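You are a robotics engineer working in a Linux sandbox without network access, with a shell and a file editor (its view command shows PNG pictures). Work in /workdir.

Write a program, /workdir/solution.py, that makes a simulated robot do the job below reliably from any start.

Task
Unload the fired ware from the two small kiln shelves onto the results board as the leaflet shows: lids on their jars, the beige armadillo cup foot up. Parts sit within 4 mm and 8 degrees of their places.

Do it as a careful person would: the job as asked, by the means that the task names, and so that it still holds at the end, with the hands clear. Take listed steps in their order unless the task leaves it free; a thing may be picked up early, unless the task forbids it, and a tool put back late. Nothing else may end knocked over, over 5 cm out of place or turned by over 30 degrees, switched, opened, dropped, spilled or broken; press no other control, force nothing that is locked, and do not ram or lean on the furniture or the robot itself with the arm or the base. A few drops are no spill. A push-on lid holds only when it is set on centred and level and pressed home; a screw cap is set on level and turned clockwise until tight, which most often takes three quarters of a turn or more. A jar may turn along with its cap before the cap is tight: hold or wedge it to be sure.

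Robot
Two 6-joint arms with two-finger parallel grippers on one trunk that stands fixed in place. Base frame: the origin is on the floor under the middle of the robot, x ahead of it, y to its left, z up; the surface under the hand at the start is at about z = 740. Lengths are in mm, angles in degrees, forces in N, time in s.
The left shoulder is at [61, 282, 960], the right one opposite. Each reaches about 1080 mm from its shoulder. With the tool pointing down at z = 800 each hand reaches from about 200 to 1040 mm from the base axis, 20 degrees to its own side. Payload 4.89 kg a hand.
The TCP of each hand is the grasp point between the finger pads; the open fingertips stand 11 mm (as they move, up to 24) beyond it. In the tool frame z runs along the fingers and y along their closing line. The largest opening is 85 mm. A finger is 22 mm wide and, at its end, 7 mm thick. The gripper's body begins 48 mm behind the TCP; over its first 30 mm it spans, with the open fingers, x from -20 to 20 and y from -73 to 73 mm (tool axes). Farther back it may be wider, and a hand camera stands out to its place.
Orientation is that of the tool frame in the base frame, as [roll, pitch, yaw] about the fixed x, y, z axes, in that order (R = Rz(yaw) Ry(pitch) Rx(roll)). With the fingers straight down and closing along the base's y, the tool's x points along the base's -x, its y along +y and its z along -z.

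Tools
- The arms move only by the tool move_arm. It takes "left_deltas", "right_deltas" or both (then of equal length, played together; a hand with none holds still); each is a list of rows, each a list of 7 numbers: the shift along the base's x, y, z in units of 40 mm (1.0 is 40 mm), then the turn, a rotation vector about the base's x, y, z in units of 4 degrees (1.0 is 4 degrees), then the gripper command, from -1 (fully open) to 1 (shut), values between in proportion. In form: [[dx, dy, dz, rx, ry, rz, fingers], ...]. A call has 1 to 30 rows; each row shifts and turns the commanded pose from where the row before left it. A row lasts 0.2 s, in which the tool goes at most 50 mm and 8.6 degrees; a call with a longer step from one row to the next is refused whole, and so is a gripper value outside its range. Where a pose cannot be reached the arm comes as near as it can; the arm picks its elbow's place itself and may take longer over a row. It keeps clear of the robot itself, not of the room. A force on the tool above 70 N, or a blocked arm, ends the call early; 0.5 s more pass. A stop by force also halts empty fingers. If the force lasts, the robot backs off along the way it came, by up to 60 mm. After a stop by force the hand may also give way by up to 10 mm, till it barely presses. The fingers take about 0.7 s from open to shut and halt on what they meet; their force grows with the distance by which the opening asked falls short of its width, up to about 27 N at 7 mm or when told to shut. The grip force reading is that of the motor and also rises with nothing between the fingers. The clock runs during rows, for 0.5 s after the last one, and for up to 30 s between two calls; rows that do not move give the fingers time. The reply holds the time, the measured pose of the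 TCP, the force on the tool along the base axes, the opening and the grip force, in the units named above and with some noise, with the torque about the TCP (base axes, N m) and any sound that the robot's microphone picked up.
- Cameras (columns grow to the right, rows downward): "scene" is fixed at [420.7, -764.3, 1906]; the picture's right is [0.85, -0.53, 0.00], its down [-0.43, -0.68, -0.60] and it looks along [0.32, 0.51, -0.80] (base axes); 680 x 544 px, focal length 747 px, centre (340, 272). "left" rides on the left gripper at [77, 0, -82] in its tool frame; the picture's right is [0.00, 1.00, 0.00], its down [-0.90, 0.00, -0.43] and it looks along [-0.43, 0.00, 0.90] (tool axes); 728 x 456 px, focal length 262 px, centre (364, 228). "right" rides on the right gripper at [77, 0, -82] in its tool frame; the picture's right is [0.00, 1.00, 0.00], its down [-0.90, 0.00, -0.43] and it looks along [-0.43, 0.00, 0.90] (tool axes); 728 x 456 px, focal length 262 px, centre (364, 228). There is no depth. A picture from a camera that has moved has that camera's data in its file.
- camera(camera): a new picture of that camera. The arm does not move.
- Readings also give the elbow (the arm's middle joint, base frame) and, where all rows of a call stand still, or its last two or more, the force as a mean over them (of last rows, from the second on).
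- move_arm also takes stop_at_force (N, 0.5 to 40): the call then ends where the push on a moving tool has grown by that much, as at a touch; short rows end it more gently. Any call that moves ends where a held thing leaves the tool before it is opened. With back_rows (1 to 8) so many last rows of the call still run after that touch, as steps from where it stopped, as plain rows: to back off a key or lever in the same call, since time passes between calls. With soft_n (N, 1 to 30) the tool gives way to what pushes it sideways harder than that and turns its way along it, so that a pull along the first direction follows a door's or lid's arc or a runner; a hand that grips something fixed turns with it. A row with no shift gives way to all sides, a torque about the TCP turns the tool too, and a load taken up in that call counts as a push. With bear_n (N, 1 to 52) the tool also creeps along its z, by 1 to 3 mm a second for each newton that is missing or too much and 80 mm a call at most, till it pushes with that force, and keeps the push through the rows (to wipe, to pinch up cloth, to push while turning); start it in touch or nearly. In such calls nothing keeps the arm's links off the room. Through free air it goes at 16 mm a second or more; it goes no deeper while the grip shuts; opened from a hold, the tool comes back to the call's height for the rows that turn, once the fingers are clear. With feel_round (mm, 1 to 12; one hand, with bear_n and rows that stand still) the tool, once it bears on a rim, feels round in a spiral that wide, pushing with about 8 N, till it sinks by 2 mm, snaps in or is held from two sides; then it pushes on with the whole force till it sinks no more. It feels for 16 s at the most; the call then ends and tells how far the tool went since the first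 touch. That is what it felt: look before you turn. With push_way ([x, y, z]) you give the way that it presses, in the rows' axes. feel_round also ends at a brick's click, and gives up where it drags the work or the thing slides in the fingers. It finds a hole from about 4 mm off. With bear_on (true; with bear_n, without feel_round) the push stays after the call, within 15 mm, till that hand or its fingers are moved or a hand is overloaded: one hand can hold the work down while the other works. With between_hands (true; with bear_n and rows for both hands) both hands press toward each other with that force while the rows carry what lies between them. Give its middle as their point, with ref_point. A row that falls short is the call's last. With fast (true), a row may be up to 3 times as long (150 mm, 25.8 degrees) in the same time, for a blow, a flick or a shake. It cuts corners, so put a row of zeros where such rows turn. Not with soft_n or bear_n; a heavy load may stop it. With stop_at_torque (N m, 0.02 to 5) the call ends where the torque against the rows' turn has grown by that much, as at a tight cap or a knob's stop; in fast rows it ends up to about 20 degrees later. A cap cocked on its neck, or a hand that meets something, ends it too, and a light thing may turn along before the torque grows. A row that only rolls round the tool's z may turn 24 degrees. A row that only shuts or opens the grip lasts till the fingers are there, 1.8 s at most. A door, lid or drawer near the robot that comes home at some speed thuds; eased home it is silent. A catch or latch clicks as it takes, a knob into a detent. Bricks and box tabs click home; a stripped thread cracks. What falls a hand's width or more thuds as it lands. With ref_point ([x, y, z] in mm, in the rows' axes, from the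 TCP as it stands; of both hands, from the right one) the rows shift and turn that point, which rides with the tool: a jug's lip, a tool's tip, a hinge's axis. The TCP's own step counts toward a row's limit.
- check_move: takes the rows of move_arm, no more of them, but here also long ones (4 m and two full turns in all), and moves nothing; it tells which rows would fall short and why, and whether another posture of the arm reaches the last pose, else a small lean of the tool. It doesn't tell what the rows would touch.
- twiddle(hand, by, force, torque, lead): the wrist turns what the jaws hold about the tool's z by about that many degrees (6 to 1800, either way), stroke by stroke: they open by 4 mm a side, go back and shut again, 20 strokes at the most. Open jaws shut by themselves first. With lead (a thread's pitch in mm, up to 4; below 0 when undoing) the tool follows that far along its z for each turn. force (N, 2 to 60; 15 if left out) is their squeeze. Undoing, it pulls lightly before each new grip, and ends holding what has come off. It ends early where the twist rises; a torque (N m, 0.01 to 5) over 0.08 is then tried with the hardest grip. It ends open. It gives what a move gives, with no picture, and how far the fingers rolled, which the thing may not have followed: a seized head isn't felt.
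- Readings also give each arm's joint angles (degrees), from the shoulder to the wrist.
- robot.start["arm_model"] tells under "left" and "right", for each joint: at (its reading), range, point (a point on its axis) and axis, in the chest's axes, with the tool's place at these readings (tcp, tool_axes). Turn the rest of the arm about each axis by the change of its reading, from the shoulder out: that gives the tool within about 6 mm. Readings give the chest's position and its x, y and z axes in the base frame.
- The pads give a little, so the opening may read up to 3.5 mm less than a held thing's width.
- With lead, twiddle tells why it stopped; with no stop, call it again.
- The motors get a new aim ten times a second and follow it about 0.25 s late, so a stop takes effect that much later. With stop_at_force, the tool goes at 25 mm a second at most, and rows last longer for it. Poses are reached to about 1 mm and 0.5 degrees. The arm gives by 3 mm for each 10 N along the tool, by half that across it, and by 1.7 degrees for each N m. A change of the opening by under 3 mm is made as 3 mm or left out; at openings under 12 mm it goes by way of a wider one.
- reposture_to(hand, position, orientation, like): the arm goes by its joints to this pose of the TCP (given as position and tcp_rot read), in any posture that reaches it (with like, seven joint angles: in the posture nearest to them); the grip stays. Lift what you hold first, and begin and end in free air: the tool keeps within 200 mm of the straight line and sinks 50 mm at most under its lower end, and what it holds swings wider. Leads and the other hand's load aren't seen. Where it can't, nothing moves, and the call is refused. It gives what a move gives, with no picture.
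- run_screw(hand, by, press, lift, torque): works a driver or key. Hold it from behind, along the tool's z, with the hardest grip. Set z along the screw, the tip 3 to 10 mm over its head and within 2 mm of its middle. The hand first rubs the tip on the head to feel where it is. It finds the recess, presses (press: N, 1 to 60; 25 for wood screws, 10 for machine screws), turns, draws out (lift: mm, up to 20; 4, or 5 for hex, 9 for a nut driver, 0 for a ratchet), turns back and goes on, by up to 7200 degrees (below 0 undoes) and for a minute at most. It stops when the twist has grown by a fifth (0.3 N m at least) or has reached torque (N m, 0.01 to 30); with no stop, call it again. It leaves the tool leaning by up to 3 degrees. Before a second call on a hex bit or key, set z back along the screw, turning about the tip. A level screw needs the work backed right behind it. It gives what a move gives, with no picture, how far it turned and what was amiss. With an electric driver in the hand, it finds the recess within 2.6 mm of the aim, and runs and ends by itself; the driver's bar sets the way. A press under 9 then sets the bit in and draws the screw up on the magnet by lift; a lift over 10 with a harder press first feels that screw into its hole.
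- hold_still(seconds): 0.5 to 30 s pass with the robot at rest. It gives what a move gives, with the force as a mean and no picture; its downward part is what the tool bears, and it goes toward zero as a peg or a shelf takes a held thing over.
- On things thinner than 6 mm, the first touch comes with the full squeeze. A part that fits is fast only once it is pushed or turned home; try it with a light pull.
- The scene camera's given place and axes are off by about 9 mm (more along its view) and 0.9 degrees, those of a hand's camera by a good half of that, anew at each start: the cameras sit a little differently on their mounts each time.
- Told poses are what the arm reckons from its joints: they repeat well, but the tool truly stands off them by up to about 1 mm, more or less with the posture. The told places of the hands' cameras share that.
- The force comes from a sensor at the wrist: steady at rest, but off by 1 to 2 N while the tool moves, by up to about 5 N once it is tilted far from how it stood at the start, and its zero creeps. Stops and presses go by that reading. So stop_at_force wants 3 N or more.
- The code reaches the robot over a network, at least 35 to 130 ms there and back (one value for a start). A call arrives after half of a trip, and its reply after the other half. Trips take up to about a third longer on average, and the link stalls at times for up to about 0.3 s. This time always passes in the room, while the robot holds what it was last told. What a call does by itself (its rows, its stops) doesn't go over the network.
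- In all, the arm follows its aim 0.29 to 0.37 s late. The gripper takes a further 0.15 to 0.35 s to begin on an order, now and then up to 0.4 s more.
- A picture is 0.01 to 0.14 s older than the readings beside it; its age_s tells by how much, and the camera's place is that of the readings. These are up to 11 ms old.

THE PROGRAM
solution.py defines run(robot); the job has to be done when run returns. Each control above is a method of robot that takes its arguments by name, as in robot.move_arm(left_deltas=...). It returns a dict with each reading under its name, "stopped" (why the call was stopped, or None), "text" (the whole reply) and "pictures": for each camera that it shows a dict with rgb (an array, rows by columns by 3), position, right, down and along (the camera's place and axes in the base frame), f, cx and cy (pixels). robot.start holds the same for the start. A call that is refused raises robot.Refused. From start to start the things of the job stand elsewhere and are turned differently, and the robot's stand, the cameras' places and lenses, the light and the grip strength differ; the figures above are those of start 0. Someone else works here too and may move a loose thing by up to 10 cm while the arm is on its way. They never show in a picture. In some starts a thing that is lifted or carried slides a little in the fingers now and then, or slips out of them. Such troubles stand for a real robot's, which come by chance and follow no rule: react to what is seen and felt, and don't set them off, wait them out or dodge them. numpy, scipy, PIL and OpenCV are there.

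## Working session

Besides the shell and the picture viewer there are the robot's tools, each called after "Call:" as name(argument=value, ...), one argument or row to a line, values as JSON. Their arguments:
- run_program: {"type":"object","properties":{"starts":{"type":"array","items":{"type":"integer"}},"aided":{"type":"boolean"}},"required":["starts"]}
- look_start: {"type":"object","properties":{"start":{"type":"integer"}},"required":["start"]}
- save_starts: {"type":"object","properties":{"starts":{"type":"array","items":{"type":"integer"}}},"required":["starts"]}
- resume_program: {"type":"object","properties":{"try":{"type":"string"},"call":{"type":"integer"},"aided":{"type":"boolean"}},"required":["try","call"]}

Start 0 reads:
t: 0.0
left_position: [685.1, 292.3, 993.2]
left_tcp_rot: [-180.0, 0.0, -180.0]
left_contact_force: [0.0, 0.0, 0.0]
left_torque: [0.0, 0.0, 0.0]
left_gripper_width: 85.1
left_finger_force: 0.1
left_joint angles: [-0.6, 20.8, 0.0, 87.3, 108.1, 90.0, -0.6]
left_elbow: [210.9, 415.0, 1357.0]
right_position: [585.3, -304.1, 1074.2]
right_tcp_rot: [-180.0, 0.0, 179.9]
right_contact_force: [0.0, 0.0, 0.0]
right_torque: [0.0, 0.0, 0.0]
right_gripper_width: 85.1
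right_finger_force: 0.1
right_joint angles: [-2.0, 4.8, 0.0, 95.1, 99.9, 90.0, -1.9]
right_elbow: [95.0, -413.9, 1384.0]
chest position: [0.1, 0.0, 960.1]
chest axes: [[1.0, -0.0004, 0.0], [0.0004, 1.0, 0.0], [0.0, 0.0, 1.0]]
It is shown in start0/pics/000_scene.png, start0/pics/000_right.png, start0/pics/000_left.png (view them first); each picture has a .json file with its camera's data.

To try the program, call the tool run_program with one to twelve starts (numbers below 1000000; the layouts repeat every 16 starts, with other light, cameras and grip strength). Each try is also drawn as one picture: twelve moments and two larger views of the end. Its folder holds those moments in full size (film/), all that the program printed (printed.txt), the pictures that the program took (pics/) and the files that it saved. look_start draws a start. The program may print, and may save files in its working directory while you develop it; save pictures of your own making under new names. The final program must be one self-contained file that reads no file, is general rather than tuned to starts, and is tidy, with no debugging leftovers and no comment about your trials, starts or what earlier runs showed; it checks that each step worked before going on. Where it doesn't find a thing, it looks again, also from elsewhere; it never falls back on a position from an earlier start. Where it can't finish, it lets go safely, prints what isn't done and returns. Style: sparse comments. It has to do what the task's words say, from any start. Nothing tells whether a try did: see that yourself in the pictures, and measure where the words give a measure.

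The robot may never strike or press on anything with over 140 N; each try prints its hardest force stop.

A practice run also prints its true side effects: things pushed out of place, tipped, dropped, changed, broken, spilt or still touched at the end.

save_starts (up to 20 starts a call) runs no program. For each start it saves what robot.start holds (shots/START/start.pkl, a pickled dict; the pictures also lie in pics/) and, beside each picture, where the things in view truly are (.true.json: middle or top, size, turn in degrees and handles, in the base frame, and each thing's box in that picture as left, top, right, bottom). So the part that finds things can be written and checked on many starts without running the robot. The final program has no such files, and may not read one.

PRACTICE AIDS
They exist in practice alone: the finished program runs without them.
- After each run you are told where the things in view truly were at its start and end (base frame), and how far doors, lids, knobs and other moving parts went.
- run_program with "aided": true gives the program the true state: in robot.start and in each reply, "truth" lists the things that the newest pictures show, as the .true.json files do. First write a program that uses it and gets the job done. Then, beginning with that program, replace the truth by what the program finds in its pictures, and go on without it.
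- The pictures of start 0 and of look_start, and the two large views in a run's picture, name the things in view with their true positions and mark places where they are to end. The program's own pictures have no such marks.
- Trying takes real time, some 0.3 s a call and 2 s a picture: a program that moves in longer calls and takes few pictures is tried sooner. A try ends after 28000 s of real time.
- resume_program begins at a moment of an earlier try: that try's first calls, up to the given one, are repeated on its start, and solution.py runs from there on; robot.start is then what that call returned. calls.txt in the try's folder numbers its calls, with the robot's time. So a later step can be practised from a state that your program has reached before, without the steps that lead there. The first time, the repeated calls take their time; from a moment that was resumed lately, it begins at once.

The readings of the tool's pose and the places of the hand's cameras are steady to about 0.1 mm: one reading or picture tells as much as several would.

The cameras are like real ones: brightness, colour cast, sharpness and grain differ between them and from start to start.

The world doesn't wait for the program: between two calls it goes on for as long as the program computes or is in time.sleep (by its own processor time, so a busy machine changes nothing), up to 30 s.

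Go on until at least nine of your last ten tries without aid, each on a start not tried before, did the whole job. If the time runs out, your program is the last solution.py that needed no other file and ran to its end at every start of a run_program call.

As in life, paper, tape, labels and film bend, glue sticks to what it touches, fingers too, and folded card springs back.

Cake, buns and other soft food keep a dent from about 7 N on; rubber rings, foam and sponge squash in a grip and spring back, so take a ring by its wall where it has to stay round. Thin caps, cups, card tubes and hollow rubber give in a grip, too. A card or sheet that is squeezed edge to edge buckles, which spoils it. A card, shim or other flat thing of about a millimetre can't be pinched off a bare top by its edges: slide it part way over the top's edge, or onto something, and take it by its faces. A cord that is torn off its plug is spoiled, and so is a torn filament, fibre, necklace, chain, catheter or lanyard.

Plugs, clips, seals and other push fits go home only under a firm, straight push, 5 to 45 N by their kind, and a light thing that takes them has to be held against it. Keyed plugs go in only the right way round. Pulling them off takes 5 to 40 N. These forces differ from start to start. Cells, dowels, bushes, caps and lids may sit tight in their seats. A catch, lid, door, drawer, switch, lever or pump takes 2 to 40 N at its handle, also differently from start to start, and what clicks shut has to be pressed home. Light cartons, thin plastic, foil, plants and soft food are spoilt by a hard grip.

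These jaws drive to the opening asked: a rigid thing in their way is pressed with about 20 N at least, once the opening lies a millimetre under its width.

```bash
cd /workdir; ls -laR . | head -50; cat start0/pics/*.json
```

```text
.:
total 16
drwxr-xr-x  4 agent agent 4096 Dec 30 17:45 .
drwxr-xr-x 22 root  root  4096 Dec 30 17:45 ..
drwxr-xr-x  2 agent agent 4096 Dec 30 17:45 pics
drwxr-xr-x  3 agent agent 4096 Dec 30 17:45 start0

./pics:
total 8
drwxr-xr-x 2 agent agent 4096 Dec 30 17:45 .
drwxr-xr-x 4 agent agent 4096 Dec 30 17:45 ..

./start0:
total 12
drwxr-xr-x 3 agent agent 4096 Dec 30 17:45 .
drwxr-xr-x 4 agent agent 4096 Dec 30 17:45 ..
drwxr-xr-x 2 agent agent 4096 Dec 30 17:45 pics

./start0/pics:
total 1796
drwxr-xr-x 2 agent agent   4096 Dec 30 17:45 .
drwxr-xr-x 3 agent agent   4096 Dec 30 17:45 ..
-rw-r--r-- 1 agent agent    195 Jan  1  1970 000_left.json
-rw-r--r-- 1 agent agent 492704 Jan  1  1970 000_left.png
-rw-r--r-- 1 agent agent    194 Jan  1  1970 000_right.json
-rw-r--r-- 1 agent agent 625337 Jan  1  1970 000_right.png
-rw-r--r-- 1 agent agent    195 Jan  1  1970 000_scene.json
-rw-r--r-- 1 agent agent 696291 Jan  1  1970 000_scene.png
{"position": [608.9, 293.0, 1074.4], "right": [0.0013, 1.0, -0.0001], "down": [0.9032, -0.0012, 0.4292], "along": [0.4292, -0.0006, -0.9032], "f": 261.8, "cx": 364.0, "cy": 228.0, "age_s": 0.039}{"position": [508.3, -305.0, 1155.2], "right": [0.0014, 1.0, 0.0009], "down": [0.9033, -0.0016, 0.4291], "along": [0.4291, 0.0002, -0.9033], "f": 261.8, "cx": 364.0, "cy": 228.0, "age_s": 0.046}{"position": [420.7, -764.3, 1906.0], "right": [0.8462, -0.5329, 0.0], "down": [-0.427, -0.678, -0.5983], "along": [0.3189, 0.5062, -0.8013], "f": 747.3, "cx": 340.0, "cy": 272.0, "age_s": 0.063}
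```

View /workdir/start0/pics/000_scene.png

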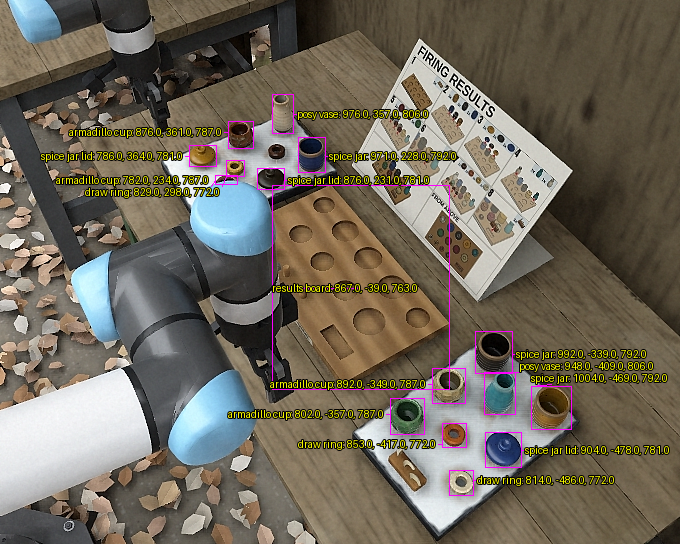

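View /workdir/start0/pics/000_right.png

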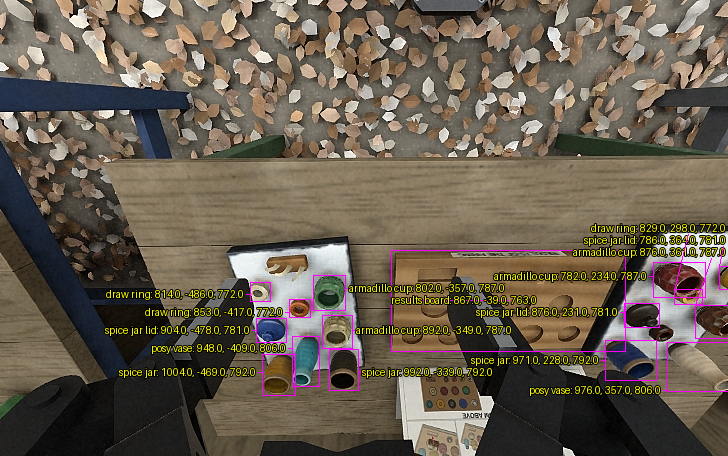

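View /workdir/start0/pics/000_left.png

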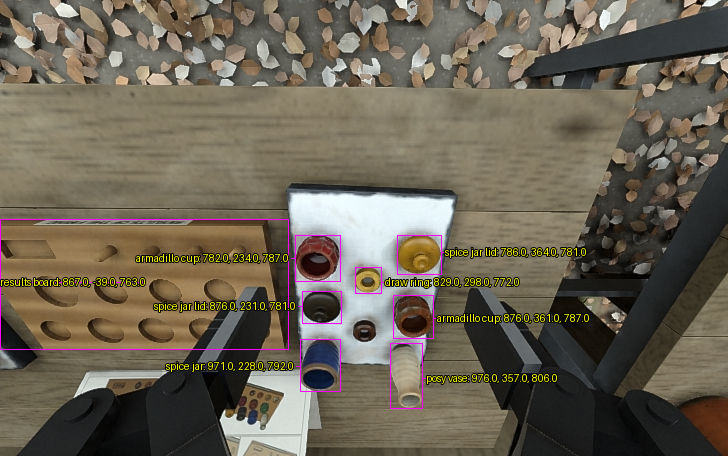

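Call:
save_starts(
  starts=[0,1,2,3,4,5,6,7,8,9,10,11,12,13,14,15],
)

```text
shots/0: start.pkl, pics/000_scene.true.json, pics/000_right.true.json, pics/000_left.true.json
shots/1: start.pkl, pics/000_scene.true.json, pics/000_right.true.json, pics/000_left.true.json
shots/2: start.pkl, pics/000_scene.true.json, pics/000_right.true.json, pics/000_left.true.json
shots/3: start.pkl, pics/000_scene.true.json, pics/000_right.true.json, pics/000_left.true.json
shots/4: start.pkl, pics/000_scene.true.json, pics/000_right.true.json, pics/000_left.true.json
shots/5: start.pkl, pics/000_scene.true.json, pics/000_right.true.json, pics/000_left.true.json
shots/6: start.pkl, pics/000_scene.true.json, pics/000_right.true.json, pics/000_left.true.json
shots/7: start.pkl, pics/000_scene.true.json, pics/000_right.true.json, pics/000_left.true.json
shots/8: start.pkl, pics/000_scene.true.json, pics/000_right.true.json, pics/000_left.true.json
shots/9: start.pkl, pics/000_scene.true.json, pics/000_right.true.json, pics/000_left.true.json
shots/10: start.pkl, pics/000_scene.true.json, pics/000_right.true.json, pics/000_left.true.json
shots/11: start.pkl, pics/000_scene.true.json, pics/000_right.true.json, pics/000_left.true.json
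shots/12: start.pkl, pics/000_scene.true.json, pics/000_right.true.json, pics/000_left.true.json
shots/13: start.pkl, pics/000_scene.true.json, pics/000_right.true.json, pics/000_left.true.json
shots/14: start.pkl, pics/000_scene.true.json, pics/000_right.true.json, pics/000_left.true.json
shots/15: start.pkl, pics/000_scene.true.json, pics/000_right.true.json, pics/000_left.true.json
```

```bash
cd /workdir; nproc; free -g; python3 -c "import cv2, numpy, scipy, PIL, sys; print(cv2.__version__, numpy.__version__, scipy.__version__, PIL.__version__, sys.version)"; pip list 2>/dev/null
```

```text
2
               total        used        free      shared  buff/cache   available
Mem:               3           0           3           0           0           3
Swap:              0           0           0
4.12.0 2.3.5 1.16.1 12.3.0 3.13.15 (main, Aug  5 2026, 12:25:43) [GCC 15.3.0]
```

```bash
cd /workdir; ls -R shots/0; for c in scene left right; do cat shots/0/pics/000_$c.true.json; echo; done; python3 -c "
import pickle
d=pickle.load(open('shots/0/start.pkl','rb'))
for k,v in d.items():
    if k=='pictures':
        for c,p in v.items(): print(c,{a:(b if a!='rgb' else b.shape) for a,b in p.items()})
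    else: print(k,repr(v))
"
```

```text
shots/0:
pics
start.pkl

shots/0/pics:
000_left.json
000_left.png
000_left.true.json
000_right.json
000_right.png
000_right.true.json
000_scene.json
000_scene.png
000_scene.true.json
{"time_s": 0.0, "things": [{"name": "results board", "centre": [867.0, -39.0, 763.0], "size": [400.0, 226.0, 46.0], "yaw": -90.0, "tilt": 0, "foot_top_z": [740.0, 786.0], "box": [272, 185, 449, 389]}, {"name": "armadillo cup", "centre": [802.0, -357.0, 787.0], "size": [58.0, 58.0, 44.0], "yaw": -85.0, "tilt": 0, "foot_top_z": [765.0, 809.0], "box": [390, 398, 424, 434]}, {"name": "armadillo cup", "centre": [876.0, 361.0, 787.0], "size": [58.0, 58.0, 44.0], "yaw": -92.0, "tilt": 0, "foot_top_z": [765.0, 809.0], "box": [228, 121, 253, 148]}, {"name": "armadillo cup", "centre": [782.0, 234.0, 787.0], "size": [58.0, 58.0, 44.0], "yaw": -92.0, "tilt": 0, "foot_top_z": [765.0, 809.0], "box": [215, 175, 237, 184]}, {"name": "armadillo cup", "centre": [892.0, -349.0, 787.0], "size": [58.0, 58.0, 44.0], "yaw": -85.0, "tilt": 0, "foot_top_z": [765.0, 809.0], "box": [432, 368, 465, 403]}, {"name": "spice jar", "centre": [971.0, 228.0, 792.0], "size": [54.0, 54.0, 55.0], "yaw": -92.0, "tilt": 0, "foot_top_z": [765.0, 820.0], "box": [298, 137, 325, 172]}, {"name": "spice jar lid", "centre": [904.0, -478.0, 781.0], "size": [56.0, 56.0, 32.0], "yaw": -175.0, "tilt": 0, "foot_top_z": [765.0, 796.0], "handles": [[904.0, -478.0, 793.0]], "box": [485, 432, 521, 467]}, {"name": "spice jar", "centre": [992.0, -339.0, 792.0], "size": [54.0, 54.0, 55.0], "yaw": -85.0, "tilt": 0, "foot_top_z": [765.0, 820.0], "box": [475, 331, 512, 373]}, {"name": "spice jar lid", "centre": [876.0, 231.0, 781.0], "size": [56.0, 56.0, 32.0], "yaw": 178.0, "tilt": 0, "foot_top_z": [765.0, 796.0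], "handles": [[876.0, 231.0, 793.0]], "box": [257, 168, 284, 189]}, {"name": "spice jar", "centre": [1004.0, -469.0, 792.0], "size": [54.0, 54.0, 55.0], "yaw": -85.0, "tilt": 0, "foot_top_z": [765.0, 820.0], "box": [531, 386, 571, 429]}, {"name": "spice jar lid", "centre": [786.0, 364.0, 781.0], "size": [56.0, 56.0, 32.0], "yaw": 178.0, "tilt": 0, "foot_top_z": [765.0, 796.0], "handles": [[786.0, 364.0, 793.0]], "box": [189, 145, 216, 166]}, {"name": "posy vase", "centre": [976.0, 357.0, 806.0], "size": [46.0, 46.0, 81.0], "yaw": -92.0, "tilt": 0, "foot_top_z": [765.0, 846.0], "box": [272, 94, 293, 133]}, {"name": "posy vase", "centre": [948.0, -409.0, 806.0], "size": [46.0, 46.0, 81.0], "yaw": -85.0, "tilt": 0, "foot_top_z": [765.0, 846.0], "box": [484, 372, 515, 414]}, {"name": "draw ring", "centre": [814.0, -486.0, 772.0], "size": [36.0, 34.0, 15.0], "yaw": -85.0, "tilt": 0, "foot_top_z": [765.0, 780.0], "box": [449, 470, 473, 495]}, {"name": "draw ring", "centre": [829.0, 298.0, 772.0], "size": [36.0, 34.0, 15.0], "yaw": -92.0, "tilt": 0, "foot_top_z": [765.0, 780.0], "box": [226, 160, 244, 176]}, {"name": "draw ring", "centre": [853.0, -417.0, 772.0], "size": [36.0, 34.0, 15.0], "yaw": -85.0, "tilt": 0, "foot_top_z": [765.0, 780.0], "box": [442, 423, 466, 447]}]}
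{"time_s": 0.0, "things": [{"name": "results board", "centre": [867.0, -39.0, 763.0], "size": [400.0, 226.0, 46.0], "yaw": -90.0, "tilt": 0, "foot_top_z": [740.0, 786.0], "box": [0, 219, 288, 349]}, {"name": "armadillo cup", "centre": [802.0, -357.0, 787.0], "size": [58.0, 58.0, 44.0], "yaw": -85.0, "tilt": 0, "foot_top_z": [765.0, 809.0]}, {"name": "armadillo cup", "centre": [876.0, 361.0, 787.0], "size": [58.0, 58.0, 44.0], "yaw": -92.0, "tilt": 0, "foot_top_z": [765.0, 809.0], "box": [393, 295, 433, 338]}, {"name": "armadillo cup", "centre": [782.0, 234.0, 787.0], "size": [58.0, 58.0, 44.0], "yaw": -92.0, "tilt": 0, "foot_top_z": [765.0, 809.0], "box": [295, 235, 340, 281]}, {"name": "armadillo cup", "centre": [892.0, -349.0, 787.0], "size": [58.0, 58.0, 44.0], "yaw": -85.0, "tilt": 0, "foot_top_z": [765.0, 809.0]}, {"name": "spice jar", "centre": [971.0, 228.0, 792.0], "size": [54.0, 54.0, 55.0], "yaw": -92.0, "tilt": 0, "foot_top_z": [765.0, 820.0], "box": [300, 339, 340, 391]}, {"name": "spice jar lid", "centre": [904.0, -478.0, 781.0], "size": [56.0, 56.0, 32.0], "yaw": -175.0, "tilt": 0, "foot_top_z": [765.0, 796.0], "handles": [[904.0, -478.0, 793.0]]}, {"name": "spice jar", "centre": [992.0, -339.0, 792.0], "size": [54.0, 54.0, 55.0], "yaw": -85.0, "tilt": 0, "foot_top_z": [765.0, 820.0]}, {"name": "spice jar lid", "centre": [876.0, 231.0, 781.0], "size": [56.0, 56.0, 32.0], "yaw": 178.0, "tilt": 0, "foot_top_z": [765.0, 796.0], "handles": [[876.0, 231.0, 793.0]], "box": [302, 291, 341, 323]}, {"name": "spice jar", "centre": [1004.0, -469.0, 792.0], "size": [54.0, 54.0, 55.0], "yaw": -85.0, "tilt": 0, "foot_top_z": [765.0, 820.0]}, {"name": "spice jar lid", "centre": [786.0, 364.0, 781.0], "size": [56.0, 56.0, 32.0], "yaw": 178.0, "tilt": 0, "foot_top_z": [765.0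, 796.0], "handles": [[786.0, 364.0, 793.0]], "box": [397, 235, 441, 274]}, {"name": "posy vase", "centre": [976.0, 357.0, 806.0], "size": [46.0, 46.0, 81.0], "yaw": -92.0, "tilt": 0, "foot_top_z": [765.0, 846.0], "box": [390, 343, 422, 408]}, {"name": "posy vase", "centre": [948.0, -409.0, 806.0], "size": [46.0, 46.0, 81.0], "yaw": -85.0, "tilt": 0, "foot_top_z": [765.0, 846.0]}, {"name": "draw ring", "centre": [814.0, -486.0, 772.0], "size": [36.0, 34.0, 15.0], "yaw": -85.0, "tilt": 0, "foot_top_z": [765.0, 780.0]}, {"name": "draw ring", "centre": [829.0, 298.0, 772.0], "size": [36.0, 34.0, 15.0], "yaw": -92.0, "tilt": 0, "foot_top_z": [765.0, 780.0], "box": [355, 267, 381, 293]}, {"name": "draw ring", "centre": [853.0, -417.0, 772.0], "size": [36.0, 34.0, 15.0], "yaw": -85.0, "tilt": 0, "foot_top_z": [765.0, 780.0]}]}
{"time_s": 0.0, "things": [{"name": "results board", "centre": [867.0, -39.0, 763.0], "size": [400.0, 226.0, 46.0], "yaw": -90.0, "tilt": 0, "foot_top_z": [740.0, 786.0], "box": [391, 250, 625, 351]}, {"name": "armadillo cup", "centre": [802.0, -357.0, 787.0], "size": [58.0, 58.0, 44.0], "yaw": -85.0, "tilt": 0, "foot_top_z": [765.0, 809.0], "box": [313, 275, 345, 310]}, {"name": "armadillo cup", "centre": [876.0, 361.0, 787.0], "size": [58.0, 58.0, 44.0], "yaw": -92.0, "tilt": 0, "foot_top_z": [765.0, 809.0], "box": [695, 305, 728, 338]}, {"name": "armadillo cup", "centre": [782.0, 234.0, 787.0], "size": [58.0, 58.0, 44.0], "yaw": -92.0, "tilt": 0, "foot_top_z": [765.0, 809.0], "box": [653, 262, 705, 297]}, {"name": "armadillo cup", "centre": [892.0, -349.0, 787.0], "size": [58.0, 58.0, 44.0], "yaw": -85.0, "tilt": 0, "foot_top_z": [765.0, 809.0], "box": [322, 315, 352, 348]}, {"name": "spice jar", "centre": [971.0, 228.0, 792.0], "size": [54.0, 54.0, 55.0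], "yaw": -92.0, "tilt": 0, "foot_top_z": [765.0, 820.0], "box": [605, 340, 656, 380]}, {"name": "spice jar lid", "centre": [904.0, -478.0, 781.0], "size": [56.0, 56.0, 32.0], "yaw": -175.0, "tilt": 0, "foot_top_z": [765.0, 796.0], "handles": [[904.0, -478.0, 793.0]], "box": [256, 318, 286, 342]}, {"name": "spice jar", "centre": [992.0, -339.0, 792.0], "size": [54.0, 54.0, 55.0], "yaw": -85.0, "tilt": 0, "foot_top_z": [765.0, 820.0], "box": [329, 349, 358, 390]}, {"name": "spice jar lid", "centre": [876.0, 231.0, 781.0], "size": [56.0, 56.0, 32.0], "yaw": 178.0, "tilt": 0, "foot_top_z": [765.0, 796.0], "handles": [[876.0, 231.0, 793.0]], "box": [624, 303, 659, 327]}, {"name": "spice jar", "centre": [1004.0, -469.0, 792.0], "size": [54.0, 54.0, 55.0], "yaw": -85.0, "tilt": 0, "foot_top_z": [765.0, 820.0], "box": [262, 354, 295, 395]}, {"name": "spice jar lid", "centre": [786.0, 364.0, 781.0], "size": [56.0, 56.0, 32.0], "yaw": 178.0, "tilt": 0, "foot_top_z": [765.0, 796.0], "handles": [[786.0, 364.0, 793.0]], "box": [719, 266, 728, 289]}, {"name": "posy vase", "centre": [976.0, 357.0, 806.0], "size": [46.0, 46.0, 81.0], "yaw": -92.0, "tilt": 0, "foot_top_z": [765.0, 846.0], "box": [667, 342, 728, 391]}, {"name": "posy vase", "centre": [948.0, -409.0, 806.0], "size": [46.0, 46.0, 81.0], "yaw": -85.0, "tilt": 0, "foot_top_z": [765.0, 846.0], "box": [292, 336, 319, 386]}, {"name": "draw ring", "centre": [814.0, -486.0, 772.0], "size": [36.0, 34.0, 15.0], "yaw": -85.0, "tilt": 0, "foot_top_z": [765.0, 780.0], "box": [250, 282, 270, 301]}, {"name": "draw ring", "centre": [829.0, 298.0, 772.0], "size": [36.0, 34.0, 15.0], "yaw": -92.0, "tilt": 0, "foot_top_z": [765.0, 780.0], "box": [674, 289, 702, 304]}, {"name": "draw ring", "centre": [853.0, -417.0, 772.0], "size": [36.0, 34.0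, 15.0], "yaw": -85.0, "tilt": 0, "foot_top_z": [765.0, 780.0], "box": [289, 299, 310, 317]}]}
stopped None
text 't: 0.0\nleft_position: [685.1, 292.3, 993.2]\nleft_tcp_rot: [-180.0, 0.0, -180.0]\nleft_contact_force: [0.0, 0.0, 0.0]\nleft_torque: [0.0, 0.0, 0.0]\nleft_gripper_width: 85.1\nleft_finger_force: 0.1\nleft_joint angles: [-0.6, 20.8, 0.0, 87.3, 108.1, 90.0, -0.6]\nleft_elbow: [210.9, 415.0, 1357.0]\nright_position: [585.3, -304.1, 1074.2]\nright_tcp_rot: [-180.0, 0.0, 179.9]\nright_contact_force: [0.0, 0.0, 0.0]\nright_torque: [0.0, 0.0, 0.0]\nright_gripper_width: 85.1\nright_finger_force: 0.1\nright_joint angles: [-2.0, 4.8, 0.0, 95.1, 99.9, 90.0, -1.9]\nright_elbow: [95.0, -413.9, 1384.0]\nchest position: [0.1, 0.0, 960.1]\nchest axes: [[1.0, -0.0004, 0.0], [0.0004, 1.0, 0.0], [0.0, 0.0, 1.0]]'
t 0.0
left_position [685.1, 292.3, 993.2]
left_tcp_rot [-180.0, 0.0, -180.0]
left_contact_force [0.0, 0.0, 0.0]
left_torque [0.0, 0.0, 0.0]
left_gripper_width 85.1
left_finger_force 0.1
left_joint angles [-0.6, 20.8, 0.0, 87.3, 108.1, 90.0, -0.6]
left_elbow [210.9, 415.0, 1357.0]
right_position [585.3, -304.1, 1074.2]
right_tcp_rot [-180.0, 0.0, 179.9]
right_contact_force [0.0, 0.0, 0.0]
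right_torque [0.0, 0.0, 0.0]
right_gripper_width 85.1
right_finger_force 0.1
right_joint angles [-2.0, 4.8, 0.0, 95.1, 99.9, 90.0, -1.9]
right_elbow [95.0, -413.9, 1384.0]
chest position [0.1, 0.0, 960.1]
chest axes [[1.0, -0.0004, 0.0], [0.0004, 1.0, 0.0], [0.0, 0.0, 1.0]]
scene {'position': array([ 420.7, -764.3, 1906. ]), 'right': array([ 0.8462, -0.5329,  0.    ]), 'down': array([-0.427 , -0.678 , -0.5983]), 'along': array([ 0.3189,  0.5062, -0.8013]), 'f': 747.3, 'cx': 340.0, 'cy': 272.0, 'age_s': 0.063, 'rgb': (544, 680, 3)}
right {'position': array([ 508.3, -305. , 1155.2]), 'right': array([1.4e-03, 1.0e+00, 9.0e-04]), 'down': array([ 0.9033, -0.0016,  0.4291]), 'along': array([ 4.291e-01,  2.000e-04, -9.033e-01]), 'f': 261.8, 'cx': 364.0, 'cy': 228.0, 'age_s': 0.046, 'rgb': (456, 728, 3)}
left {'position': array([ 608.9,  293. , 1074.4]), 'right': array([ 1.3e-03,  1.0e+00, -1.0e-04]), 'down': array([ 0.9032, -0.0012,  0.4292]), 'along': array([ 4.292e-01, -6.000e-04, -9.032e-01]), 'f': 261.8, 'cx': 364.0, 'cy': 228.0, 'age_s': 0.039, 'rgb': (456, 728, 3)}
arm_model {'left': {'at': [-0.62, 20.82, 0.0, 87.31, 108.11, 89.99, -0.65], 'range': [[-170.0, 170.0], [-95.0, 112.0], [0.0, 0.0], [2.0, 164.0], [-66.0, 273.0], [-170.0, 170.0], [-175.0, 175.0]], 'point': [[60.0, 420.0, 0.0], [61.5, 282.0, 0.0], [61.5, 282.0, 0.0], [211.1, 414.6, 397.3], [583.7, 418.7, 275.3], [585.0, 291.7, 275.3], [685.0, 292.8, 175.3]], 'axis': [[0.0, 0.0, -1.0], [-0.0109, 0.9999, 0.0], [0.0, 0.0, 0.0], [-0.0109, 0.9999, 0.0], [0.0109, -0.9999, 0.0], [0.9999, 0.0109, -0.0003], [0.0003, 0.0002, 1.0]], 'slides': [False, False, False, False, False, False, False], 'tcp': [685.0, 292.7, 33.2], 'tool_axes': [[-1.0, 0.0004, 0.0003], [0.0004, 1.0, -0.0002], [-0.0003, -0.0002, -1.0]]}, 'right': {'at':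 [-1.96, 4.75, 0.0, 95.15, 99.88, 89.97, -1.92], 'range': [[-170.0, 170.0], [-95.0, 112.0], [0.0, 0.0], [2.0, 164.0], [-66.0, 273.0], [-170.0, 170.0], [-175.0, 175.0]], 'point': [[60.0, -420.0, 0.0], [64.7, -282.1, 0.0], [64.7, -282.1, 0.0], [95.4, -414.2, 423.5], [481.4, -427.4, 356.1], [485.7, -300.5, 356.1], [585.6, -303.9, 256.1]], 'axis': [[0.0, 0.0, 1.0], [0.0342, 0.9994, 0.0], [0.0, 0.0, 0.0], [0.0342, 0.9994, 0.0], [-0.0342, -0.9994, 0.0], [-0.9994, 0.0342, 0.0004], [-0.0004, 0.0006, -1.0]], 'slides': [False, False, False, False, False, False, False], 'tcp': [585.5, -303.8, 114.0], 'tool_axes': [[-1.0, 0.0008, 0.0004], [0.0008, 1.0, 0.0006], [-0.0004, 0.0006, -1.0]]}}
```

```bash
cd /workdir; mkdir -p tmp; python3 -c "
from PIL import Image
for g in range(4):
    W=Image.new('RGB',(1360,1088))
    for i in range(4):
        W.paste(Image.open(f'shots/{g*4+i}/pics/000_scene.png'),((i%2)*680,(i//2)*544))
    W.save(f'tmp/sc{g}.png')
"
```

```text
(no output)
```

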